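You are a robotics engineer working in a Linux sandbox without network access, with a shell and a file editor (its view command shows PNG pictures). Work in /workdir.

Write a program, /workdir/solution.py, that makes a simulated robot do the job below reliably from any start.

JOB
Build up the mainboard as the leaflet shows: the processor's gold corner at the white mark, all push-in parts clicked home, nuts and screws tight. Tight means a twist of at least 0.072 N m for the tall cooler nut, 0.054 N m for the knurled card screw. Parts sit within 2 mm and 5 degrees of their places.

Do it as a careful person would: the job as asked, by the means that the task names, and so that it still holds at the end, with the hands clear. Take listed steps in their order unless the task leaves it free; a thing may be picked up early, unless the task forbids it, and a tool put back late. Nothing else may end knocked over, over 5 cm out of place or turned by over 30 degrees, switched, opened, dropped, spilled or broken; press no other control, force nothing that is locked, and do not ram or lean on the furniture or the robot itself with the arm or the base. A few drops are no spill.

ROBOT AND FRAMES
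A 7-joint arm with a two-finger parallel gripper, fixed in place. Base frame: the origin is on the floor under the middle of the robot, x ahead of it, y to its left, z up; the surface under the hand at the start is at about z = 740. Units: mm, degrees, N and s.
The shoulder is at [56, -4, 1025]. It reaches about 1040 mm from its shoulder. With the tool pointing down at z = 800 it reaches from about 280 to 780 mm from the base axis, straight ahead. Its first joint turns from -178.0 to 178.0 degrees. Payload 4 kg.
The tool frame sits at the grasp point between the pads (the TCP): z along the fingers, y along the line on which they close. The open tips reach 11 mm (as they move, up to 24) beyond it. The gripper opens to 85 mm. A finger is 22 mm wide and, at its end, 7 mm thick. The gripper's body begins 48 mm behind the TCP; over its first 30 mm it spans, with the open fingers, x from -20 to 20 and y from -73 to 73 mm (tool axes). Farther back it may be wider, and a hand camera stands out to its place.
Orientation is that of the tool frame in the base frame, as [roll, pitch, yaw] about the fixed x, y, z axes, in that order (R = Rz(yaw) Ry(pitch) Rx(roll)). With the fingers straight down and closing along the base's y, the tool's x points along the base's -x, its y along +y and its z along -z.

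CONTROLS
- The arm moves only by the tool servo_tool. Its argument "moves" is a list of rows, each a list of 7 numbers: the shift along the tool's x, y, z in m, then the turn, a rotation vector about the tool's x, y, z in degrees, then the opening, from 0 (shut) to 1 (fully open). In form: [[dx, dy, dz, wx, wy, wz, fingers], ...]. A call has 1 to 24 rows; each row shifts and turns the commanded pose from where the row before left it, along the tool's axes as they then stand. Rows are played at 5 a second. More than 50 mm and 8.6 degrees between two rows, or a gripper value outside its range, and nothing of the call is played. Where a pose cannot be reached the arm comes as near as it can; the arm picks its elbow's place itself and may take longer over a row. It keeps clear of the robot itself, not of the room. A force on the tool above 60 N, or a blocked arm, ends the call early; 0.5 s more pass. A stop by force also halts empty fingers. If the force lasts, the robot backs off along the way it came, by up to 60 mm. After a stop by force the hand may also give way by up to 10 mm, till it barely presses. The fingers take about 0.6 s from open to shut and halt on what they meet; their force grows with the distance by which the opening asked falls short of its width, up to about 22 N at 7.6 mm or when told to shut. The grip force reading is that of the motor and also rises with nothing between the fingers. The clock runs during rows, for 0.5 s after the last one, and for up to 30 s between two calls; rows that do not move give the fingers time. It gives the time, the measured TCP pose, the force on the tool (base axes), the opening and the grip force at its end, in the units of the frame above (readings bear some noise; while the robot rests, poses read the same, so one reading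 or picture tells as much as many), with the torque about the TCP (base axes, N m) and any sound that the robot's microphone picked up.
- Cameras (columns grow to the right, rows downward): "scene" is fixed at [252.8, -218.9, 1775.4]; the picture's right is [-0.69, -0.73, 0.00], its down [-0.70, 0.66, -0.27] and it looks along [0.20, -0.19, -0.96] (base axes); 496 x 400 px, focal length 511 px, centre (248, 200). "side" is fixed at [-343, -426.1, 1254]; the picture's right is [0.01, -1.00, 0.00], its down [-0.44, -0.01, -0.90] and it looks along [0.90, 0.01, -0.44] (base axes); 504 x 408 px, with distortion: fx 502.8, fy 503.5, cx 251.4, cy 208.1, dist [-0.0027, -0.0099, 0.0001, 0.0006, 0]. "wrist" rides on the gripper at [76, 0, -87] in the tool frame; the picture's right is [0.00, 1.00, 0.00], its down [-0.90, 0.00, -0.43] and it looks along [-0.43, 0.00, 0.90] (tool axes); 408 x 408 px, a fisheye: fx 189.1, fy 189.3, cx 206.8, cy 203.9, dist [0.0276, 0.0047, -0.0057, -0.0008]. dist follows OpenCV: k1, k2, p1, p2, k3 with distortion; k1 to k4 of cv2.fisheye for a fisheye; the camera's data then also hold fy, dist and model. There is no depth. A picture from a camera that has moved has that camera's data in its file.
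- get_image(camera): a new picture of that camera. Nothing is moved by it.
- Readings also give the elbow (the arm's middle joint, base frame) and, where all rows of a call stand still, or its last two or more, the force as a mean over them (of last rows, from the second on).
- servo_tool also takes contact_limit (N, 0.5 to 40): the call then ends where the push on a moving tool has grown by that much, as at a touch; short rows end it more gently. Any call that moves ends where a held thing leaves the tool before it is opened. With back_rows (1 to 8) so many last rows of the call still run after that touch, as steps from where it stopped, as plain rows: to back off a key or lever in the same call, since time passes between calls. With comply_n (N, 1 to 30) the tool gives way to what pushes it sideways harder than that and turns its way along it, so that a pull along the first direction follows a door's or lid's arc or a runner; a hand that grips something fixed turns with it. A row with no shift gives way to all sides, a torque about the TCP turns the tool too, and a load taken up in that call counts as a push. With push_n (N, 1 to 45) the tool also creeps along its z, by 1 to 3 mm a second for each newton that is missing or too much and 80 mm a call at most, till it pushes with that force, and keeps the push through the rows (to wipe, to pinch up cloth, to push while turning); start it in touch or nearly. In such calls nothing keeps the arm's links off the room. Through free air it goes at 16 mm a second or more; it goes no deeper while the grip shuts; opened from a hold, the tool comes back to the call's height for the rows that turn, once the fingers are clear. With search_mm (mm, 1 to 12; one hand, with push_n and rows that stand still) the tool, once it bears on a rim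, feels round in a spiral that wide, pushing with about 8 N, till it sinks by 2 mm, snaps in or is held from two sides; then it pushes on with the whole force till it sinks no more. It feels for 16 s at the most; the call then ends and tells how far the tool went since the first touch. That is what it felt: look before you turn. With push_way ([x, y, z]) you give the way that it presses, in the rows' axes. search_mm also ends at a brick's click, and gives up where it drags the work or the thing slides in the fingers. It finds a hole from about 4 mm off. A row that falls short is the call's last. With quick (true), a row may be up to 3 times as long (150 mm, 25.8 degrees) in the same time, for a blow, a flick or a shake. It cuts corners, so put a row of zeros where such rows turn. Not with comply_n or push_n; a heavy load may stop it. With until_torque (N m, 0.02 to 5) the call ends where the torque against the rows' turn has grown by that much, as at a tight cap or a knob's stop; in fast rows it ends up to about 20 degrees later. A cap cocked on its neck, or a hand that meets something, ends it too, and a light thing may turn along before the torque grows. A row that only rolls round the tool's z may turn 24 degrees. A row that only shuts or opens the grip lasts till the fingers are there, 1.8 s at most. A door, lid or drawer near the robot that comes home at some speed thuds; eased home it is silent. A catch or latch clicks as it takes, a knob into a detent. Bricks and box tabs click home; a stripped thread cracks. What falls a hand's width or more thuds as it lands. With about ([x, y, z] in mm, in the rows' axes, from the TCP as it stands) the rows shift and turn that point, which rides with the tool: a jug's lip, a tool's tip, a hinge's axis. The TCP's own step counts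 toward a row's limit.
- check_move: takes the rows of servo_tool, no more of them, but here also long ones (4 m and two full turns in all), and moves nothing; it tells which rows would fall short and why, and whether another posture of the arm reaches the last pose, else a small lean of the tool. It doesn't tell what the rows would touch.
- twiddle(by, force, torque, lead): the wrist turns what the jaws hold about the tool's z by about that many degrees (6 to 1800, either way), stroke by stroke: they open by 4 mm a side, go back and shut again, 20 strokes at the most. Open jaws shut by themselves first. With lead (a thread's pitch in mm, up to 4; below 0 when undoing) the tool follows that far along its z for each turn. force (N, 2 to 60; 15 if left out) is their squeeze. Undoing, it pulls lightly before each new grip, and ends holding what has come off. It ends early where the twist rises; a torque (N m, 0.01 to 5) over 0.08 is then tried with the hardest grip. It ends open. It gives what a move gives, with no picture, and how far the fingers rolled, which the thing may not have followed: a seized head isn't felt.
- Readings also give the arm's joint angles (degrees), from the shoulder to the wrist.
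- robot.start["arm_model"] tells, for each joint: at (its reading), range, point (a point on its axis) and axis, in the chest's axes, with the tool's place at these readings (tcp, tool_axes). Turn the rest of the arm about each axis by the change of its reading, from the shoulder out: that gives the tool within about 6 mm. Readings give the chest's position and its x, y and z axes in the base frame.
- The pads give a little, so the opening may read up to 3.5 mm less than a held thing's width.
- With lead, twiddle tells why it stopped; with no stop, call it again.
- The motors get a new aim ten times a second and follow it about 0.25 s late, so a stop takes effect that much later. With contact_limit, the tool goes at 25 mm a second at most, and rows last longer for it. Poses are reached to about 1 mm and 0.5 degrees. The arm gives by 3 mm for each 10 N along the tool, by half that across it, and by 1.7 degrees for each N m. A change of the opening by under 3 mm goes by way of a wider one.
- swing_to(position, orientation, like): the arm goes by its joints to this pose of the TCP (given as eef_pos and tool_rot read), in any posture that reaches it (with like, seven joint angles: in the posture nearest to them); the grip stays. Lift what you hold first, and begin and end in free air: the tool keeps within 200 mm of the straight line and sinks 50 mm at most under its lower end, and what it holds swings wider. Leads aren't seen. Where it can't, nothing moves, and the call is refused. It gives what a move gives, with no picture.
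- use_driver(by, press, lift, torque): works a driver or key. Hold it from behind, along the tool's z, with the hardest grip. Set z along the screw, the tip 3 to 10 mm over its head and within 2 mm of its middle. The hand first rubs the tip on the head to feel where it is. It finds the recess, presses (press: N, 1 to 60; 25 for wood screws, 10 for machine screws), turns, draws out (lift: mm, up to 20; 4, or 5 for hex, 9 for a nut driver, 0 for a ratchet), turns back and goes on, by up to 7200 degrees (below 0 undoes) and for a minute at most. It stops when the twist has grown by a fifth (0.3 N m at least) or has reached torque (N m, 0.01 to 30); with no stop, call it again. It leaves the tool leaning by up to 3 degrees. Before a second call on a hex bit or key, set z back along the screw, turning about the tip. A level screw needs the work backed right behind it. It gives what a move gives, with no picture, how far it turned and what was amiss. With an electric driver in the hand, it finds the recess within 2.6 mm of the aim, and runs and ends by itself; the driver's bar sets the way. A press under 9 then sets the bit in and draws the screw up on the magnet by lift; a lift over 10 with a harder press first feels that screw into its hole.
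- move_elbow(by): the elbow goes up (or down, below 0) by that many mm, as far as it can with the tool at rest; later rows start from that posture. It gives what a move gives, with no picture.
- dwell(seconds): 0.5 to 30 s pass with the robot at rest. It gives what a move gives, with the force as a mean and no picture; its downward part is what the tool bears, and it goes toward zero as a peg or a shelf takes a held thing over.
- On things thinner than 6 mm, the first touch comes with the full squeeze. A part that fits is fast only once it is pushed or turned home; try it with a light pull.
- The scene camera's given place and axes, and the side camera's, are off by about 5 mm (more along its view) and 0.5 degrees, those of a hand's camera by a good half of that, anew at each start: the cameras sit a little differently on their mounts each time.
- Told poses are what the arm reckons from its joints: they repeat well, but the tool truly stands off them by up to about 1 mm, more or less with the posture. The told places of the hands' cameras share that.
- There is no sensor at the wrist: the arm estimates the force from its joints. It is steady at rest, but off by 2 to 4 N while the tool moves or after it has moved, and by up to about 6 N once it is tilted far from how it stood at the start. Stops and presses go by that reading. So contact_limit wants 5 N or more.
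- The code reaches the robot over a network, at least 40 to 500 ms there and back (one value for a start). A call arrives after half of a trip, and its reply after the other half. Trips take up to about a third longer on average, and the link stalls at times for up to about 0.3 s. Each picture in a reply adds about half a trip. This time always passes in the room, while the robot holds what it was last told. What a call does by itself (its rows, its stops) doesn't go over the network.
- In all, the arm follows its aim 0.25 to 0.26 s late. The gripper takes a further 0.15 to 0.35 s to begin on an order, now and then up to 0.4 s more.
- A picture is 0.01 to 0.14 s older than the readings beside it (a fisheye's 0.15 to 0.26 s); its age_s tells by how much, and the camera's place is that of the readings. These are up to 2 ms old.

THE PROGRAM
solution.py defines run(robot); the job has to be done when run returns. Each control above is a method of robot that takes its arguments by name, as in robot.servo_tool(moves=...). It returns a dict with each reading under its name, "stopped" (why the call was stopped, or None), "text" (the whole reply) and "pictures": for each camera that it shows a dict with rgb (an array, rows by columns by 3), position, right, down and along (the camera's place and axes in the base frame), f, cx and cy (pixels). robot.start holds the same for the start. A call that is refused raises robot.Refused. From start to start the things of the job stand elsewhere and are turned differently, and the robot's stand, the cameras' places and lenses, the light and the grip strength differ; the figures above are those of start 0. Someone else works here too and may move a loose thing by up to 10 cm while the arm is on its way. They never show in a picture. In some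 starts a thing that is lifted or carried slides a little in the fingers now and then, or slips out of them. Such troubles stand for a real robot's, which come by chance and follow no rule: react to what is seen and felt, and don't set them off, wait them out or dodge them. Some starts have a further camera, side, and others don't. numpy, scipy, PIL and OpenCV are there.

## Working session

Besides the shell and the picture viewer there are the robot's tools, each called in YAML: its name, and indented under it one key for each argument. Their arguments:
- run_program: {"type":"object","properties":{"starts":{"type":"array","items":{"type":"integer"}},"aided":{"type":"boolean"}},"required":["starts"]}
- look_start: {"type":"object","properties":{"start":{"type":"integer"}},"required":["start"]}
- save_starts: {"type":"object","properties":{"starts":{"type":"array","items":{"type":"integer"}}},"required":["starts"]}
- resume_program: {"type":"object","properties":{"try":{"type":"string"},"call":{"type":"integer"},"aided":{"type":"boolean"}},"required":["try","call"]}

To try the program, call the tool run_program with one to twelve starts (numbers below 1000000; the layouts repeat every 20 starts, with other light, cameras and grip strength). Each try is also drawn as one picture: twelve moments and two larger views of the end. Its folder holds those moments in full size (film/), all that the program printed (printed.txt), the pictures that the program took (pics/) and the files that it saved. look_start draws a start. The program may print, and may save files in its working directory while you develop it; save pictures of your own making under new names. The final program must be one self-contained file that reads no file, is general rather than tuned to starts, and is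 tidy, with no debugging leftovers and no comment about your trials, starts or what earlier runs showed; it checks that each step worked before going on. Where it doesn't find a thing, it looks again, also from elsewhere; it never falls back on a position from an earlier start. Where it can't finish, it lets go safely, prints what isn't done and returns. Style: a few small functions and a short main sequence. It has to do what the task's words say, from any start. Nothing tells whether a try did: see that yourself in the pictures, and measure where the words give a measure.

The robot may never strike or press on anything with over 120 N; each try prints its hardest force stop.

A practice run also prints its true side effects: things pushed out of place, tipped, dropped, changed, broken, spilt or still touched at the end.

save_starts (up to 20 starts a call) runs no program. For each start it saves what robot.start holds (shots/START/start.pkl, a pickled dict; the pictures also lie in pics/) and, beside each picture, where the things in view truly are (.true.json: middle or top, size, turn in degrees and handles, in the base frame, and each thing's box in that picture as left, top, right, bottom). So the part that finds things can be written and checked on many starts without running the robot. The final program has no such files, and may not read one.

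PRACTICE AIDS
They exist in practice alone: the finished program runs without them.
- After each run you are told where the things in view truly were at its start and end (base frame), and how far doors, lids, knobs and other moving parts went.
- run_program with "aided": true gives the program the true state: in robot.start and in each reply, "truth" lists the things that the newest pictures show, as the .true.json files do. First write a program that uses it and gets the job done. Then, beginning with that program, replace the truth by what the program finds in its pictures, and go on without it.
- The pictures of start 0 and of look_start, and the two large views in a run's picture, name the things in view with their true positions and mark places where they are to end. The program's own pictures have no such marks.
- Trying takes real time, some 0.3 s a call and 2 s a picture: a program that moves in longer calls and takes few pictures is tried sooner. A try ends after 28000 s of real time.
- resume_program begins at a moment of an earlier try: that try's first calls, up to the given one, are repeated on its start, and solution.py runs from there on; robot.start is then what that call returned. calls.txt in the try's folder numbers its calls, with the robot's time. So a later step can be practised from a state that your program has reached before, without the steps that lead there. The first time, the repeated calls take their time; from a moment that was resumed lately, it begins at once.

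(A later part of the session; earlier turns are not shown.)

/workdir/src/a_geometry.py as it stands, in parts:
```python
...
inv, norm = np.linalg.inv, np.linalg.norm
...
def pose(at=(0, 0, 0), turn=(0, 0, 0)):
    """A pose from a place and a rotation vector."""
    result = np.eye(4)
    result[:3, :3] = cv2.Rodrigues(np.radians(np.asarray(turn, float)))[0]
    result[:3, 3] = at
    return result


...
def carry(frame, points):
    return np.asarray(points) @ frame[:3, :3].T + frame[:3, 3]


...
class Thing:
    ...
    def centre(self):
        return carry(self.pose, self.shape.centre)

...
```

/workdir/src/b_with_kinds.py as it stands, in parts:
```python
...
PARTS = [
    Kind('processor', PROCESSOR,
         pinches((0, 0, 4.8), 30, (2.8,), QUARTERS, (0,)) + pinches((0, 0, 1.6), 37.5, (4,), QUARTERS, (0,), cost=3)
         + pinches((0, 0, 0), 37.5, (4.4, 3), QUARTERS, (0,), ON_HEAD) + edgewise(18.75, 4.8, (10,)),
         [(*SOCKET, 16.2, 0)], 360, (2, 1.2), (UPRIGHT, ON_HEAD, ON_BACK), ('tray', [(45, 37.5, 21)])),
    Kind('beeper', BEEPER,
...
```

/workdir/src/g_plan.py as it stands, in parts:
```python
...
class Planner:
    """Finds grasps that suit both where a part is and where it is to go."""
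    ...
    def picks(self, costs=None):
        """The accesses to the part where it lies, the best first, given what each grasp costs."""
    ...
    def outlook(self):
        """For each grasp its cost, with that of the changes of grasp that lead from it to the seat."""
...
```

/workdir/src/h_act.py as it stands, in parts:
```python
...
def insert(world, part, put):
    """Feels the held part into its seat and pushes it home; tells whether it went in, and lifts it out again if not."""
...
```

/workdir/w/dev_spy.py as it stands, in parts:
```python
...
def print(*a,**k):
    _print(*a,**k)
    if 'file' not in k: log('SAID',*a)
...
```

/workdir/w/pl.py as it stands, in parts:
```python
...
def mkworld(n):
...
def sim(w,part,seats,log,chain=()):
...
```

```bash
cd /workdir/w; ls; cat pl.py; echo ------; cat pl2.py; echo ------; cat rv.py; echo ------; cat t5.py; echo -----; cat lib.py; echo ----; cat build.py; cat ed.py; cat sv.py
```

```text
ba.py
bench.py
build.py
c1.py
c2.py
c3.py
c4.py
c5.py
c6.py
c7.py
c8.py
cal20.pkl
cal52.pkl
cam.py
cards0.pkl
cols.pkl
data.py
dev_data.py
dev_layout.py
dev_refs.py
dev_spy.py
dev_survey.py
dev_x1.py
dev_x2.py
e1.py
e10.py
e2.py
e3.py
e4.py
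e5.py
e6.py
e7.py
e8.py
e9.py
ed.py
f1.py
f2.py
f3.py
f4.py
fake.py
found.pkl
g1.py
g2.py
gr.py
in2.py
ins.py
leaf.py
leaf0.png
leaf1.png
leaf2.png
lg.sh
lib.py
lst.py
m1.py
m2.py
m3.py
m4.py
m5.py
m6.py
m7.py
mem.py
mos.py
mv.py
p1.py
p2.py
pl.py
pl2.py
prof.py
ref.pkl
ref.py
rv.py
s0.py
s1.py
s2.py
s3.py
s4.py
s5.py
s6.py
s7.py
s8.py
sheet.py
sheet_scene_0.png
sheet_scene_12.png
sheet_scene_18.png
sheet_scene_6.png
sheet_side_0.png
sheet_side_12.png
sheet_side_18.png
sheet_side_6.png
sheet_wrist_0.png
sheet_wrist_12.png
sheet_wrist_18.png
sheet_wrist_6.png
sv.py
t.png
t1.py
t2.png
t2.py
t3.py
t4.py
t5.py
truth.py
v1.py
v10.py
v11.py
v2.py
v3.py
v4.py
v5.py
v6.py
v7.py
v8.py
v9.py
from sv import *
from multiprocessing import Pool
def mkworld(n):
    w,V=calsv(n); R=refs(n)
    for t in [*w.furniture.values(),*w.parts]:
        r=next(r for r in R if r.name==t.name); R.remove(r); t.pose=r.pose
        if t.shape.rod.all(): t.pose=t.pose@spin(Z,np.degrees(np.arctan2(-t.pose[2,0],t.pose[2,1])))
    w.furniture['rack'].shape=RACK
    for k in ('memory card','processor','coin cell'):
        for t,h in zip([t for t in w.parts if t.name==k],homes(w,PART[k])): t.pose=h; t.state='home'
    return w
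def sim(w,part,seats,log,chain=()):
    for k in range(7):
        bed_down(w,part); t0=time.time(); pick,put=Planner(w,part,seats,chain).plan(); dt=time.time()-t0
        bl=pick.blockers+put.blockers+(shut_in(w,part,seats) if put.seat else [])
        if bl:
            log.append(f'[{part.name[:4]} blocked by {bl[0].name[:4]}]'); sim(w,bl[0],None,log,(*chain,part)); continue
        seat=put.seat; part.pose=put.frame; c=pick.cost+put.cost+pick.grasp.cost
        if not seat or c>7 or dt>5:
            log.append(f"{part.name[:4]}{'>seat' if seat else '>%d,%d'%tuple(carry(inv(w.board.pose),part.centre())[:2])} c{pick.cost:.0f}+{put.cost:.0f}+{pick.grasp.cost:.0f}"+(f' t{dt:.0f}' if dt>2 else '')+(' slide' if pick.out else ''))
        part.state='seated' if seat else 'loose'
        if seat or seats is None: return
    raise Trouble('loop '+part.name)
def why(w,part,frame=None,seat=False):
    import collections
    pl=Planner(w,part); C=collections.Counter(); frame=part.pose if frame is None else frame; O=pl.obstacles
    def worst(g): g=np.where(pl.movable,9,g); k=g.argmin(); return O.owner[k].name+str(k-list(O.owner).index(O.owner[k])),g[k]
    for g in part.kind.grasps:
        tool=w.arm.eased(frame@g.tool,7)[0]
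        if tool[2,2]>.2: continue
        closed=Thing('',hand(round(g.width)),tool); op=Thing('',hand(round(min(g.width+6,85))),tool)
        if w.arm.posture(tool)[0] is None: r='reach'
        elif worst(O.gaps(closed))[1]<-.3: r='closed '+worst(O.gaps(closed))[0]
        elif pl.access(frame,g,seat=seat): r='OK'
        elif pl.access(frame,g,trapped=True): r='trapped'
        elif Obstacles([part.at(frame)]).room(op,-40*tool[:3,2])<1: r='self'
        elif worst(O.gaps(op,-40*tool[:3,2]))[1]<-.3: r='open '+worst(O.gaps(op,-40*tool[:3,2]))[0]
        else: r='other'
        C[r]+=1
    return dict(C)
def go(n):
    w=mkworld(n); log=[]; t0=time.time()
    for kind in PARTS:
        for part,(x,y,z,yaw) in zip([p for p in w.parts if p.kind is kind],kind.seats):
            seat=w.board.pose@P(x,y,z,yaw)
            try: sim(w,part,seat,log)
            except Trouble as e: log.append('!!!'+str(e)+str(part.pose[2,:3].round(1))+str({k:v for k,v in why(w,part).items() if k[:2]!='cl' or 'table' in k})); part.pose=seat; part.state='seated'
    return f'{n} ({time.time()-t0:.0f}s): '+'; '.join(log)
if __name__=='__main__':
    with Pool(2) as p:
        for r in p.imap(go,[int(a) for a in sys.argv[1:]] or range(20)): print(r,flush=True)
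------
"""rods in odd stances at random places"""
from pl import *
import lib
def go(a):
    n,name,turn=a; w=mkworld(n); r=np.random.default_rng(n); p=[p for p in w.parts if p.name==name][0]
    for q in w.parts:
        if q is p: break
        if q.kind is not p.kind and q.state!='seated':
            x,y,z,yaw=q.kind.seats[[o for o in w.parts if o.kind is q.kind].index(q)]; q.pose=w.board.pose@P(x,y,z,yaw); q.state='seated'
    while True:
        f=spin(Z,r.uniform(0,360))@resting(p.shape,turn,0); f[:2,3]=r.uniform((-350,-190),(380,180)); p.pose=w.board.pose@f
        if Obstacles(w.others(p,w.table)).room(p)>15: break
    p.state='loose'; log=[]; x,y,z,yaw=p.kind.seats[0]
    try: sim(w,p,w.board.pose@P(x,y,z,yaw),log)
    except Trouble as e: log.append('!!!'+str(e))
    return f'{n} {name} {turn} {f[:2,3].round()}: '+'; '.join(log)
if __name__=='__main__':
    with Pool(2) as p:
        for r in p.imap(go,[(n,k,t) for n,(k,t) in enumerate([(k,t) for k in('beeper','screw','nut') for t in(ON_BACK,ON_BACK,ON_HEAD)]+[('fan',ON_BACK),('fan',ON_HEAD),('chipset sink',ON_BACK),('processor sink',ON_BACK),('regulator sink',ON_BACK),('memory card',ON_BACK),('memory card',ON_FACE),('coin cell',UPRIGHT),('processor',UPRIGHT)])]): print(r,flush=True)
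------
from lib import *
def tcp_of(r):
    T=pose(r['eef_pos']); T[:3,:3]=Rotation.from_euler('xyz',r['tool_rot'],degrees=True).as_matrix(); return T
class Rec:
    def __init__(s,run):
        s.dir=glob.glob(f'/workdir/runs/*{run}')[-1]; s.d=load(s.dir+'/rec.pkl'); s.E=s.d['events']
        class F: start=s.d['start']
        s.w=w=World(F); w.mount,w.gain=s.d['mount'],s.d['gain']; lo,hi=s.d['table']; w.table.shape=Shape(('wood',False,lo[0],hi[0]),step=20); s.V={}
    def view(s,i):
        if i not in s.V:
            p,r,_=s.d['shots'][i]; p=dict(p,rgb=cv2.imdecode(p['rgb'],1))
            s.V[i]=View(p,Thing('hand',hand(round(r['grip_width'])),tcp_of(r)),s.w.lens,s.w.mount,s.w.gain)
        return s.V[i]
    def at(s,e):
        w=s.w
        for t,(n,p,st) in zip(w.things,e['things']): t.pose,t.state=p,st
        w.level=w.board.pose[2,3]
        c=[t for t in w.things if t.name==e['name'] and t.pose is not None]; t=min(c,key=lambda t:norm((t.pose-e['pose'])[:3,3])); t.pose=e['pose']
        return w,t,[s.view(i) for i in e['shots']]
    def pick(s,tag=None,name=None): return [e for e in s.E if tag in(None,e['tag']) and (name is None or e['name']==name)]
    def show(s,e,px=300,size=None,dots=True):
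        w,t,V=s.at(e)
        return [label(draw(v,[t]*dots,t.centre(),size or 2.2*t.shape.radius+25,px,w.others(t)),f"{e['tag']} {i}") for v,i in zip(V,e['shots'])]
------
from rv import *
from multiprocessing import Pool
def fin_score(sink, views, others, tau=.05):
    shape=sink.shape
    points, normals = shape.skin()[:2]
    inner = (abs(points - shape.middle[0]) < shape.half[0] - 2.5 + 2.6 * abs(normals)).all(1)
    points, normals = points[inner], normals[inner]
    ribbed = (points[:, 2] > 6) & (normals[:, 0] == 0)
    triples = carry(sink.pose, points[:, None] + 1.55 * np.vstack([0*X,np.eye(3), -np.eye(3)]))
    gain=total=0
    for view in views:
        rays=view.eye-triples[:,0]; distance=norm(rays,axis=1)
        weight=np.maximum((unit(rays)*(normals@sink.pose[:3,:3].T)).sum(1)-.3,0)*(distance<np.minimum(view.render(others)[0][view.index(triples[:,0])]+3,230))
        grey=sample(view.image,view.project(triples)).sum(2)
        stripes=abs(2*grey[:,:1]-grey[:,1:4]-grey[:,4:])/(grey.mean(1,keepdims=True)*4+60)*(normals==0)
        gain+=weight@(ribbed*(2*stripes[:,0]-tau)-stripes.max(1)); total+=weight@(stripes.max(1)+tau/2)
    return gain/(total+1e-9),total
def go(run):
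    R=Rec(run); out=[]
    for e in R.pick('stock')[:1]+R.pick('again','regulator sink')[:2]:
      w,_,V=R.at(e)
      for name in ('regulator sink','chipset sink','processor sink') if e['tag']=='stock' else ('regulator sink',):
        t=[p for p in w.parts if p.name==name][0]; vs=sorted(V,key=lambda view: norm(view.eye - t.centre()) + 500 * (not view.shows(t.centre())))[:4]
        mid=pose(t.shape.middle[0]); res={}
        for turn in CUBE_TURNS:
            if not np.allclose(abs(turn[:3,:3])@t.shape.half[0],t.shape.half[0],.6 if name[0]=='r' else .1): continue
            f=t.pose@mid@turn@inv(mid); f[2,3]+=carry(t.pose,t.shape.corners[0])[:,2].min()-carry(f,t.shape.corners[0])[:,2].min()
            key=(tuple((f[:3,2]*1.3).round().astype(int)) if abs(f[2,2])<.7 else int(np.sign(f[2,2])), int(abs(turn[0,0])+.5))
            if key in res: continue
            q=t.at(f); m=refit(q,vs,w.others(t),(8,4,2,1.5)); res[key]=(m,fin_score(q,vs,w.others(t))[0])
        out.append(name[:3]+' '+' '.join(f"{'U' if k[0]==1 else 'D' if k[0]==-1 else 's'}{k[1]}:{100*m:.0f}/{100*s:.0f}" for k,(m,s) in sorted(res.items(),key=lambda a:-a[1][1])))
    return run+' '+' | '.join(out)
if __name__=='__main__':
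    with Pool(2,maxtasksperchild=1) as p:
        for r in p.imap(go,['start%d'%n for n in (81,82,92,95,98,99,72,73,74,75,76,77,78,79)]): print(r)
-----
import glob,pickle,sys,time
for _f in sorted(glob.glob('/workdir/src/[a-y]_*.py')): exec(compile(open(_f).read(),_f,'exec'))
from cam import save
from mos import tile
from truth import things as truth_things
np.set_printoptions(precision=2,suppress=True,linewidth=170)
def load(f): return pickle.load(open(f,'rb'))
def mkview(p):
    t,R=p['tcp']; T=pose(t); T[:3,:3]=R
    return View(p,Thing('hand',hand(round(p['grip'])),T),Lens(p),np.eye(4),(1,1.09,1.23))
def draw(view,things,centre,w,px=400,others=(),hand=True):
    centre=np.asarray(centre,float)
    d=unit(centre-view.eye); up=-view.pose[:3,1]; ex=unit(np.cross(d,up)); ey=np.cross(ex,d)
    u,v=np.meshgrid((np.arange(px)+.5)/px*w-w/2,w/2-(np.arange(px)+.5)/px*w)
    im=sample(view.image,view.project(centre+u[...,None]*ex+v[...,None]*ey))
    im=(255*(im/255).clip(0,1)**.75).astype(np.uint8)
    for t in things:
        e=find_edges(view,t,[o for o in [*things,*others] if o is not t],1.5)
        r=e.points-view.eye; r=r*(norm(centre-view.eye)/(r@d))[:,None]+view.eye-centre
        wt=e.match(np.zeros(len(r)),.7)[1] if len(r) else []
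        for q,k in zip(r,wt):
            cv2.circle(im,(int((q@ex/w+.5)*px),int((.5-q@ey/w)*px)),1,(0,255,0) if k>.3 else (255,0,255),-1)
    return im
def over(view,things,scale=1):
    im=cv2.resize((255*(view.image/255).clip(0,1)**.75).astype(np.uint8)[:320],None,fx=scale,fy=scale,interpolation=cv2.INTER_CUBIC)
    for t in things:
        e=find_edges(view,t,[o for o in things if o is not t],1.5)
        wt=e.match(np.zeros(len(e.points)),.7)[1] if len(e.points) else []
        for q,k in zip(((view.project(e.points)+.5)*scale).astype(int),wt):
            if q[1]<len(im): im[q[1],q[0]]=(0,255,0) if k>.3 else (255,0,255)
    return im
def label(im,t): cv2.putText(im,str(t),(3,14),0,.5,(255,255,0)); return im
def near(V,Xp,n=4):
    o=[(norm(Xp-v.eye),i) for i,v in enumerate(V) if norm(v.project(np.array(Xp,float))-[206,204])<175 and (v.project(np.array(Xp,float))[1]<220 or abs(v.project(np.array(Xp,float))[0]-200)<45 and v.project(np.array(Xp,float))[1]<290)]
    return [V[i] for _,i in sorted(o)[:n]]
def fitdims(thing,views,others,sig=3,reaches=(5,3,2,1.5),show=True,hand=True):
    """frees every solid's bounds; pose stays"""
    sh=thing.shape; names=list(PAINTS); M=len(sh.low); lo,hi=sh.low.copy(),sh.high.copy(); drift=np.zeros(6*M)
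    for reach in reaches:
        s=Shape(*[(names[p],r,l,h) for p,r,l,h in zip(sh.paint,sh.rod,lo,hi)],step=sh.step); t=Thing('',s,thing.pose)
        E=[find_edges(v,t,[*others]+[v.hand]*hand,reach) for v in views]; SL=[]
        for e in E:
            f=((carry(inv(t.pose),e.points)-s.low[e.solid])/(2*s.half[e.solid])); g=e.slope@t.pose[:3,:3]
            J=np.zeros((len(f),M,6)); J[np.arange(len(f)),e.solid]=np.c_[g*(1-f),g*f]; SL.append(J.reshape(len(f),6*M))
        K=np.eye(6*M)/sig**2
        for m in range(M):
            if s.half[m,2]<.2:
                a=np.zeros(6*M);a[6*m+2]=1;a[6*m+5]=-1;K+=np.outer(a,a)*1e4
            if s.rod[m]:
                a=np.zeros(6*M);a[6*m+np.array([0,3,1,4])]=[-1,1,1,-1];K+=np.outer(a,a)*1e4
        c,w=solve(E,SL,K,drift,reach); drift+=c; c=c.reshape(M,6); lo+=c[:,:3]; hi+=c[:,3:]; hi=np.maximum(hi,lo+.05)
    A=np.vstack(SL); sd=np.sqrt(np.diag(inv(A.T*w@A/.49+K))).reshape(M,6)
    if show:
        print(thing.name,'q',w.mean().round(2))
        for m in range(M):
            f=lambda v,k:('%.1f'%v)+('?' if sd[m,k]>.3 else '')
            print(' ',m,names[sh.paint[m]],'rod' if sh.rod[m] else '', ' | '.join(f(lo[m,k],k)+' '+f(hi[m,k],k+3) for k in range(3)))
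    return Thing(thing.name,Shape(*[(names[p],r,l,h) for p,r,l,h in zip(sh.paint,sh.rod,lo,hi)],step=sh.step),thing.pose)
def P(x,y,z,yaw): return pose((x,y,z),(0,0,yaw))
class Fake:
    def __init__(s,n): s.start=load(f'/workdir/shots/{n}/start.pkl')
----
import glob,sys
src=''.join(open(f).read() for f in sorted(glob.glob('/workdir/src/[a-y]_*.py')))
for f in sys.argv[1:]: src+='\n\n'+open(f).read()
open('/workdir/solution.py','w').write(src.rstrip()+'\n')
def sub(f,a,b):
    f='/workdir/src/'+f if '/' not in f else f
    s=open(f).read(); assert s.count(a)==1,(f,a,s.count(a)); open(f,'w').write(s.replace(a,b))
def cut(f,a,b,new):
    f='/workdir/src/'+f if '/' not in f else f
    s=open(f).read(); i=s.index(a); j=s.index(b,i) if b else len(s); open(f,'w').write(s[:i]+new+s[j:])
from lib import *
import os
RUN={n:glob.glob(f'/workdir/runs/0[01][09]_start{ {0:20,6:26}.get(n,n)}/survey.pkl')[0] for n in range(20)}
def tcp_of(r):
    T=pose(r['eef_pos']); T[:3,:3]=Rotation.from_euler('xyz',r['tool_rot'],degrees=True).as_matrix(); return T
def loadsv(n):
    shots,bp=load(RUN[n]); w=World(Fake(n)); w.gain=guess_gain(shots[0][0]['rgb']); w.board.pose=bp
    return w,[View(p,Thing('hand',hand(round(r['grip_width'])),tcp_of(r)),w.lens,w.mount,w.gain) for p,r in shots]
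def calsv(n):
    w,V=loadsv(n); w.mount,w.board.pose=load('/workdir/w/cal20.pkl')[n]; w.level=w.board.pose[2,3]; measure_table(w,V[:11])
    w.gain=white_balance(V[3:11],[w.board,w.table])
    for v in V: v.correct(w.mount,w.gain)
    return w,V
def topdown(w,V,x0=-520,x1=520,y0=-280,y1=330,s=.75,z=0):
    u,v=np.meshgrid(np.arange(x0,x1,1/s),np.arange(y1,y0,-1/s)); Xp=carry(w.board.pose,np.dstack([u,v,0*u+z]))
    A=0;W=1e-30
    for view in V:
        px=view.project(Xp); dep=view.render([])[0][view.lens.index(px)]>1000; d=Xp-view.eye; c=abs(d[...,2])/norm(d,axis=2)
        wt=dep*c**60; A=A+sample(view.image,px)*wt[...,None]; W=W+wt
    return (255*(A/W[...,None]/255).clip(0,1)**.8).astype(np.uint8)
NAMES={'long memory card':'memory card','processor heat sink':'processor sink','small cooler fan':'fan','long regulator heat sink':'regulator sink','square chipset heat sink':'chipset sink','tall cooler nut':'nut','knurled card screw':'screw'}
KIND={k.name:k for k in FURNITURE+PARTS}
def refs(n): return [Thing(k.name,k.shape,p,k) for a,p,q in load('/workdir/w/ref.pkl')[n] for k in [KIND[NAMES.get(a,a)]]]
```

```bash
cd /workdir/w; cat fake.py; echo -----; cat data.py; echo ----; cat s1.py; echo ----; cat s5.py; ls ../runs
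```

```text
"""kinematic stand-in for dry runs: python3 fake.py LAYOUT [slip=name,name] [dev files]"""
import sys,os,glob,pickle,time
os.makedirs('/tmp/fk%s'%sys.argv[1],exist_ok=True); os.chdir('/tmp/fk%s'%sys.argv[1]); sys.path.insert(0,'/workdir/w')
from pl import *
import lib
class Refused(Exception): pass
class Robot:
    Refused=Refused
    def __init__(s,n,slips=(),moves=()):
        s.T=mkworld(n); s.start=dict(Fake(n).start); s.pic=s.start['pictures']['wrist']; s.arm=s.T.arm; s.tcp=s.arm.tcp; s.q=np.array(s.start['joint angles']); s.w=85.; s.held=None; s.t=0; s.slips=list(slips); s.moves=list(moves); s.r=np.random.default_rng(n); s.dist=0
        s.cam=inv(s.tcp)@View(s.pic,None,s.T.lens,np.eye(4),(1,1,1)).told; s.turned=0; s.hits=set()
        for p in s.T.parts: bed_down(s.T,p)
        s.T.leaflet.shape=Shape(box('white', -210, 210, 0, 2, 0, 300), box('white', -214, 214, 2, 130, -4, 300), step=6)
    def reply(s,stopped=None,text='',**k):
        return dict({'stopped':stopped,'text':text,'clock':s.t,'eef_pos':s.tcp[:3,3].tolist(),'tool_rot':Rotation.from_matrix(s.tcp[:3,:3]).as_euler('xyz',degrees=True).tolist(),'ft_force':[0,0,0],'torque':[0,0,0],'grip_width':s.w,'joint angles':s.q.tolist()},**k)
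    def seat(s,p):
        for x,y,z,yaw in p.kind.seats:
            S=s.T.board.pose@P(x,y,z,yaw); d=(p.pose-S)[:3,3]
            if norm(d[:2])<4 and p.pose[2,2]>.99 and d[2]<p.kind.depths[0]+4: return S,d
        return None,None
    def check(s):
        p=s.held and s.held[0]; O=Obstacles(s.T.others(p))
        for t in [Thing('hand',hand(round(s.w)),s.tcp)]+([p] if p and s.seat(p)[0] is None else []):
            g=O.gaps(t,enough=0)
            if g.min()<-1 and (t.name,O.owner[g.argmin()].name) not in s.hits and not(t.name=='hand' and s.w<1):
                s.hits.add((t.name,O.owner[g.argmin()].name)); print(f'   !! t{s.t:.0f} {t.name} in {O.owner[g.argmin()].name}{g.argmin()-list(O.owner).index(O.owner[g.argmin()])} by {-g.min():.1f} tcp',carry(inv(s.T.board.pose),s.tcp[:3,3]))
    def put(s,tool):
        q=s.arm.posture(tool)[0]
        if q is None:
            wr=norm(tool[:3,3]-WRIST*tool[:3,2]-s.arm.shoulder)
            if wr>734: print('   !! out of reach',wr); return False
        else: s.q=q
        if s.held: s.dist+=norm((tool-s.tcp)[:2,3]); s.held[0].pose=tool@s.held[1]
        s.tcp=tool; return True
    def drop(s,p,rad=40):
        for k in range(200):
            f=spin(Z,s.r.uniform(0,360))@resting(p.shape,p.kind.stances[s.r.integers(max(1,len(p.kind.stances)-('card' in p.name)))],s.T.level)
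            f[:2,3]+=p.centre()[:2]+s.r.normal(0,rad+k,2)-carry(f,p.shape.centre)[:2]; c=carry(inv(s.T.board.pose),carry(f,p.shape.centre))
            if Obstacles(s.T.others(p,s.T.table)).room(p.at(f))>3 and c[0]>-380 and c[1]>-200 and c[1]<200 and c[0]<400: break
        p.pose=f; print(f'   ** {p.name} now at',c,f[2,:3])
    def slip(s):
        if s.held and s.held[0].name in s.slips and s.dist>60:
            p=s.held[0]; s.slips.remove(p.name); s.drop(p); s.held=None; s.w=0; return True
    def fingers(s,want):
        if s.held:
            if want>s.w+1: 
                p=s.held[0]; s.held=None; S,d=s.seat(p)
                if S is not None: print(f'   t{s.t:.0f} {p.name} released at',s.T.board.pose[:3,:3].T@d,'tilt %.1f'%np.degrees(np.arccos(min(1,p.pose[2,2]))),'yaw %.1f'%((yaw_of(inv(S)@p.pose)+p.kind.repeat/2)%p.kind.repeat-p.kind.repeat/2)); p.pose=S@spin(Z,yaw_of(inv(S)@p.pose))
                else:
                    h=carry(p.pose,p.shape.hull)[:,2].min()-s.T.level; print(f'   t{s.t:.0f} {p.name} put down {h:.1f} over the table',p.pose[2,:3])
                    if h<8: p.pose=pose(-h*Z)@p.pose
            else: return
        if want<s.w:
            for p in s.T.parts:
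                L=carry(inv(s.tcp)@p.pose,np.vstack([p.shape.skin()[0],p.shape.rims()[:,:3]])); e=tip(min(s.w,20+want))
                for _ in range(2):
                    m=(abs(L[:,0])<11)&(L[:,2]<e)&(L[:,2]>e-37)&(abs(L[:,1])<s.w/2)
                    if m.any(): e=tip(np.ptp(L[m,1]))
                if m.sum()>1 and np.ptp(L[m,1])>want:
                    s.w=np.ptp(L[m,1]); s.held=p,pose(-Y*(L[m,1].max()+L[m,1].min())/2)@inv(s.tcp)@p.pose; s.dist=0; s.turned=0; s.snapped=False; return
        s.w=want
    def servo_tool(s,moves,contact_limit=None,push_n=None,**k):
        assert 1<=len(moves)<=24; s.t+=.7; text=''
        if s.moves and not s.held and s.t>150:
            p=next(p for p in s.T.parts if p.name==s.moves[0])
            if norm((p.centre()-s.tcp[:3,3])[:2])<150: s.moves.pop(0); s.drop(p)
        for r in moves:
            assert norm(r[:3])<=.05 and (norm(r[3:6])<=8.6 or norm(r[:5])==0 and abs(r[5])<=24) and 0<=r[6]<=1 and all(type(a) in(int,float) for a in r),r
            s.t+=.2; s.fingers(r[6]*85); end=s.tcp@pose(np.array(r[:3])*1000,r[3:6])
            for tool in between(s.tcp,end,int(norm(r[:3])*1000/(.5 if contact_limit else 15))+2)[1:]:
                down=tool[2,3]<s.tcp[2,3]-.01
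                if not s.put(tool): return s.reply()
                if s.slip(): return s.reply('the held thing left the tool')
                if contact_limit and down:
                    if s.held:
                        p=s.held[0]; S,d=s.seat(p)
                        if S is not None and d[2]<0: return s.reply('force','heard: snap' if 0<p.kind.click<20 else '')
                        if S is None and carry(p.pose,p.shape.hull)[:,2].min()<s.T.level-.3: return s.reply('force')
                    elif s.w<1 and Obstacles(s.T.parts).room(Thing('',hand(0),s.tcp))<0: return s.reply('force')
                if not contact_limit: s.check()
            s.check()
        if push_n and push_n>25: text='heard: snap'
        return s.reply(text=text)
    def swing_to(s,position,orientation,like):
        T=pose(position); T[:3,:3]=Rotation.from_euler('xyz',orientation,degrees=True).as_matrix(); s.t+=abs(s.q-like).max()/20+1
        for q in np.linspace(s.q,like,30):
            s.put(s.arm.tool_at(q)); s.check()
            if s.slip(): return s.reply('the held thing left the tool')
        s.put(T); return s.reply()
    def dwell(s,seconds): s.t+=seconds+.3; return s.reply()
    def twiddle(s,by,**k):
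        s.t+=58; s.turned+=by; w=s.w
        for a in range(-120,121,20):
            T=s.tcp; s.tcp=T@spin(Z,a); s.check(); s.tcp=T
        s.fingers(w+8 if s.held else w); return s.reply('the twist rose' if s.turned>2000 else None,**{'fingers rolled':by})
    def get_image(s,camera):
        C=s.tcp@s.cam; p=dict(s.pic,position=C[:3,3],right=C[:3,0],down=C[:3,1],along=C[:3,2]); H=Thing('hand',hand(round(s.w)),s.tcp)
        v=View(p,H,s.T.lens,s.T.mount,(1,1,1)); dep,paint=v.render(s.T.others()); col=np.array([c[1] for c in PAINTS.values()],np.float32)[paint]
        pts=np.zeros((len(dep),3)); pts[s.T.lens.free]=s.T.lens.rays@v.pose[:3,:3].T; pts=(pts*dep[:,None]).reshape(-1,408,3)
        nrm=unit(np.cross(np.gradient(pts,axis=0),np.gradient(pts,axis=1))).reshape(-1,3); col*=(.72+.33*abs(nrm@unit(np.array([.2,.3,1]))))[:,None]; col[dep==0]=30
        col[(paint==1)&(dep>600)]=(150,148,140)
        col=col.reshape(-1,408,3); pad=Thing('',PADS,s.tcp)
        im=cv2.GaussianBlur(col,(0,0),.7)+s.r.normal(0,2,col.shape); p["rgb"]=np.pad(im.clip(0,255).astype(np.uint8),((0,408-len(im)),(0,0),(0,0))); s.t+=.4
        return {'pictures':{'wrist':p}}
if __name__=='__main__':
    opt=dict(a.split('=') for a in sys.argv[2:] if '=' in a); f=lambda k:[x.replace('_',' ') for x in opt.get(k,'').split(',') if x]
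    R=Robot(int(sys.argv[1]),f('slip'),f('move'))
    for a in sys.argv[2:]:
        if a.endswith('.py'): exec(compile(open('/workdir/w/'+a).read(),a,'exec'),lib.__dict__)
    t0=time.time(); lib.run(R); print('sim %.0f s, real %.0f s'%(R.t,time.time()-t0))
-----
"""all recorded surveys: Data(key) -> w (uncalibrated), V (views), n (layout), tags"""
from bench import *
import sv
KEYS=['013_start%d'%n for n in range(60,72)]+['014_start%d'%n for n in range(72,80)]+RUNS+['sv%d'%n for n in range(20)]
class Data:
    def __init__(s,key,cal=True):
        s.key=key; s.tags={}
        if key[:2]=='sv':
            s.n=int(key[2:]); s.w,s.V=sv.loadsv(s.n); s.truth=None
        else:
            s.n=int(key.split('start')[1])%20; R=Rec(key); s.w=w=R.w; w.mount=np.eye(4); s.R=R
            e=R.pick('stock'); m=len(e[0]['shots']) if e else len(R.d['shots'])
            first=R.d['shots'][0][0]; w.gain=guess_gain(cv2.imdecode(first['rgb'],1)); s.V=[R.view(i) for i in range(m)]
            if not e: s.tags=dict(R.E[-1]['tags'])
            w.board.pose=None
        if cal:
            c=load('/workdir/w/cal52.pkl')[key]; w=s.w; w.mount,w.board.pose,w.gain=c['mount'],c['board'],c['gain']; w.level=w.board.pose[2,3]
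            w.table.shape=Shape(('wood',False,*c['table']),step=20); w.table.pose=c['tablepose']; w.leaflet.pose=c['leaflet']
            for v in s.V: v.correct(w.mount,w.gain)
    def true(s):
        R=sv.refs(s.n); out={}
        for t in [*s.w.furniture.values(),*s.w.parts]:
            r=next(r for r in R if r.name==t.name); R.remove(r); out[t]=r.pose
        return out
def first_board(w,view):
    spots=w.spots(w.arm.shoulder,900); finder=Finder(BOARD,[view],[])
    w.board.pose=finder.climb(finder.guesses(spots,[pose(w.level*Z)]),(30,30,0,0,0,15))[0]; return fit(w.board,[view],[],(10,10,5,.5,.5,3))
----
"""stock benchmark: python3 s1.py FROM TO [seed]"""
from data import *
import lib
from multiprocessing import Pool
def err(t,true):
    if t.pose is None: return 999
    if t.shape.rod.all(): return norm(carry(t.pose,t.shape.marks)-carry(true,t.shape.marks),axis=1).max()
    rep=90 if t.name=='chipset sink' else t.kind.repeat
    return min(gap_between(t.shape,t.pose@spin(Z,a),true) for a in np.arange(0,360,rep))
def go(key):
    D=Data(key); w=D.w; T=D.true(); lib.rng=np.random.default_rng(int(sys.argv[3]) if len(sys.argv)>3 else 0); t0=time.time(); looks=[]
    def look_closely(thing):
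        d,i=min((norm(carry(T[p],p.shape.centre)-thing.centre()),i) for i,p in enumerate(w.parts) if ('close',i) in D.tags) if D.tags else (99,0)
        looks.append(thing.name[:3]+'?'*int(d>30))
        return [D.V[k] for k in D.tags['close',i]] if d<30 else []
    w.look_closely=look_closely
    lib.look_over_board=lambda world:(looks.append('BOARD'),[D.V[v[0]] for k,v in D.tags.items() if k[0]=='board'])[1]
    try: find_furniture(w,D.V[:15] if D.tags else D.V[:11]); take_stock(w,D.V[:15] if D.tags else D.V[:11])
    except Trouble as e: looks.append(str(e))
    out=[]; conf=[]
    for i,p in enumerate(w.parts):
        if D.tags.get(('hover',i)):
            j=D.tags['hover',i][0]; q=min((q for q in w.parts if q.name==p.name),key=lambda q:err(q,T[p])); b,st=q.pose,q.state
            if q.state=='loose':
                lib.bed_down(w,q); b=q.pose; vv=q.views; res=[]
                for a in range(4):
                    q.pose=pose(carry(spin(Z,a*90+20),(12+15*a,0,0)))@b; res.append((confirm(w,q,[D.V[j]]),q.info))
                q.pose=b
            else: res=[]
            ok=confirm(w,q,[D.V[j]]); b2=q.pose; info=q.info; confirm(w,q,[D.V[j]])
            conf.append((q.name,ok,info,gap_between(q.shape,b,b2),gap_between(q.shape,b2,q.pose),err(q,T[p]),res))
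    pickle.dump(conf,open(f'/tmp/conf_{key}.pkl','wb'))
    for t in T:
        e=min(err(t,T[o]) for o in T if o.name==t.name)
        if e>3 and t.state!='home': out.append(f'{t.name[:7]}:{e:.0f}(m{1000*t.mark:.0f})')
    pickle.dump([(t.name,t.pose,t.mark,getattr(t,'info',0),min(err(t,T[o]) for o in T if o.name==t.name)) for t in T],open(f'/tmp/stock_{key}.pkl','wb'))
    return f'{key[-2:]} {time.time()-t0:.0f}s '+' '.join(out)+'   | '+' '.join(l for l in looks if len(l)>3)+f' ({len(looks)})'
if __name__=='__main__':
    keys=KEYS[int(sys.argv[1]):int(sys.argv[2])]
    with Pool(2,maxtasksperchild=1) as p:
        for r in p.imap(go,keys): print(r,flush=True)
----
from data import *
M={}
for f in sorted(glob.glob('/tmp/stock_*.pkl')):
    for name,p,m,info,e in load(f):
        if m: M.setdefault(name,[]).append((m,e,f[-6:-4],info))
for name,L in M.items():
    L.sort(); print(name,'median %.0f'%(1000*L[len(L)//2][0]),' '.join(f'{k}:{1000*m:.0f}'+(f'E{e:.0f}' if e>3 else '') for m,e,k,i in L[:5]))

M={}
for f in sorted(glob.glob('/tmp/conf_*.pkl')):
    if '68' in f: continue
    for c in load(f): M.setdefault(c[0],[]).append((f[-6:-4],*c))
for name,L in M.items():
    I=np.array([c[3] for c in L]); F=[(c[0],np.round(r[1],2)) for c in L for r in c[7] if r[0]]
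    print(name,'q',np.sort(I[:,0])[:3],'g',np.sort(I[:,1])[:3],'moved',np.sort([c[4] for c in L])[-3:],'again',np.sort([c[5] for c in L])[-2:],'NO',[c[0] for c in L if not c[2]],'falsepos',len(F),F[:3])
002_start1
003_start0
004_start0
005_start0
006_start0
007_start0
008_start0
008_start6
009_start1
009_start10
009_start2
009_start3
009_start4
009_start5
009_start7
009_start8
009_start9
010_start11
010_start12
010_start13
010_start14
010_start15
010_start16
010_start17
010_start18
010_start19
010_start20
010_start26
011_start24
011_start25
012_start40
012_start41
012_start42
012_start43
012_start45
012_start46
012_start47
012_start49
012_start50
012_start53
012_start55
012_start57
013_start60
013_start61
013_start62
013_start63
013_start64
013_start65
013_start66
013_start67
013_start68
013_start69
013_start70
013_start71
014_start72
014_start73
014_start74
014_start75
014_start76
014_start77
014_start78
014_start79
015_start80
015_start81
015_start82
015_start83
015_start86
015_start89
015_start90
015_start92
015_start95
015_start97
015_start98
015_start99
```

```bash
cd /workdir/w; export OMP_NUM_THREADS=1 OPENBLAS_NUM_THREADS=1; cat > /tmp/l13.py <<'E'
import sys; sys.path.insert(0,'/workdir/w')
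from pl import *
w=mkworld(13); log=[]
for kind in PARTS:
    for part,(x,y,z,yaw) in zip([p for p in w.parts if p.kind is kind],kind.seats):
        seat=w.board.pose@P(x,y,z,yaw)
        try: sim(w,part,seat,log)
        except Trouble as e:
            print(log,part.name,e)
            g=[p for p in w.parts if p.name=='graphics card'][0]
            print(carry(inv(w.board.pose),g.centre()),g.pose[2,:3],g.centre(),g.state)
            pl=Planner(w,g,None,(part,))
            for p in pl.picks()[:8]: print('cheap',p.grasp.cost,p.cost,p.grasp.width,p.grasp.tool[:3,2],[b.name for b in p.blockers],pl.outlook[p.grasp])
            for p in pl.picks(pl.outlook)[:24]: print('outl',p.grasp.cost,p.cost,p.grasp.width,p.grasp.tool[:3,2],[b.name for b in p.blockers],pl.outlook[p.grasp])
            sys.exit()
E
time python3 /tmp/l13.py
```

```text
['[beep blocked by grap]', '[grap blocked by netw]', 'netw>434,-208 c1+0+1'] beeper there is no place to put the graphics card down
[ -5.58 -92.1   23.86] [ 0. -1.  0.] [ 402.2  -252.55  763.53] loose
cheap 0.0 0.3076923076923077 64.5 [ 0.  1. -0.] [] 12.0
cheap 0.7 0.3076923076923077 64.5 [ 0.  1. -0.] [] 12.7
cheap 1.0 0.3076923076923077 64.5 [ 0.34  0.94 -0.  ] [] 13.0
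cheap 1.5 0.3076923076923077 64.5 [ 0.  1. -0.] [] 13.5
cheap 1.7 0.3076923076923077 64.5 [ 0.34  0.94 -0.  ] [] 13.7
cheap 1.8333333333333333 0.3100659936867704 64.5 [ 0.  1. -0.] [] 13.833333333333334
cheap 2.0 0.4192008694506154 64.5 [ 0.64  0.77 -0.  ] [] 14.0
cheap 2.2 0.3076923076923077 64.5 [ 0.  1. -0.] [] 14.2
outl 0.0 0.3076923076923077 64.5 [ 0.  1. -0.] [] 12.0
outl 0.7 0.3076923076923077 64.5 [ 0.  1. -0.] [] 12.7
outl 1.0 0.3076923076923077 64.5 [ 0.34  0.94 -0.  ] [] 13.0
outl 1.5 0.3076923076923077 64.5 [ 0.  1. -0.] [] 13.5
outl 1.7 0.3076923076923077 64.5 [ 0.34  0.94 -0.  ] [] 13.7
outl 1.8333333333333333 0.3100659936867704 64.5 [ 0.  1. -0.] [] 13.833333333333334
outl 2.0 0.4192008694506154 64.5 [ 0.64  0.77 -0.  ] [] 14.0
outl 2.2 0.3076923076923077 64.5 [ 0.  1. -0.] [] 14.2
outl 2.5 0.3076923076923077 64.5 [ 0.34  0.94 -0.  ] [] 14.5
outl 2.533333333333333 0.3076923076923077 64.5 [ 0.  1. -0.] [] 14.533333333333333
outl 2.7 0.4287249738546584 64.5 [ 0.64  0.77 -0.  ] [] 14.7
outl 2.833333333333333 0.30902439145986244 64.5 [ 0.34  0.94 -0.  ] [] 14.833333333333332
outl 3.0 0.3076923076923077 54.5 [ 0.  1. -0.] [] 15.0
outl 3.2 0.3076923076923077 64.5 [ 0.34  0.94 -0.  ] [] 15.2
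outl 1.0 2.6690905132887526 64.5 [-0.34  0.94 -0.  ] [] 13.0
outl 3.533333333333333 0.3076923076923077 64.5 [ 0.34  0.94 -0.  ] [] 15.533333333333333
outl 1.0 2.874989590098899 64.5 [-0.34  0.94 -0.  ] [] 13.0
outl 3.7 0.3076923076923077 54.5 [ 0.  1. -0.] [] 15.7
outl 3.75 0.3139867749395368 64.5 [ 0.  1. -0.] [] 15.75
outl 4.0 0.3076923076923077 54.5 [ 0.34  0.94 -0.  ] [] 16.0
outl 1.7 2.6876978899767208 64.5 [-0.34  0.94 -0.  ] [] 13.7
outl 1.7 2.7068685493045095 64.5 [-0.34  0.94 -0.  ] [] 13.7
outl 4.0 0.4404184635207141 64.0 [ 0.  1. -0.] [] 16.0
outl 3.833333333333333 0.900384646122149 64.5 [ 0.64  0.77 -0.  ] [] 15.833333333333332
real	0m20.477s
user	0m20.162s
sys	0m0.121s
```

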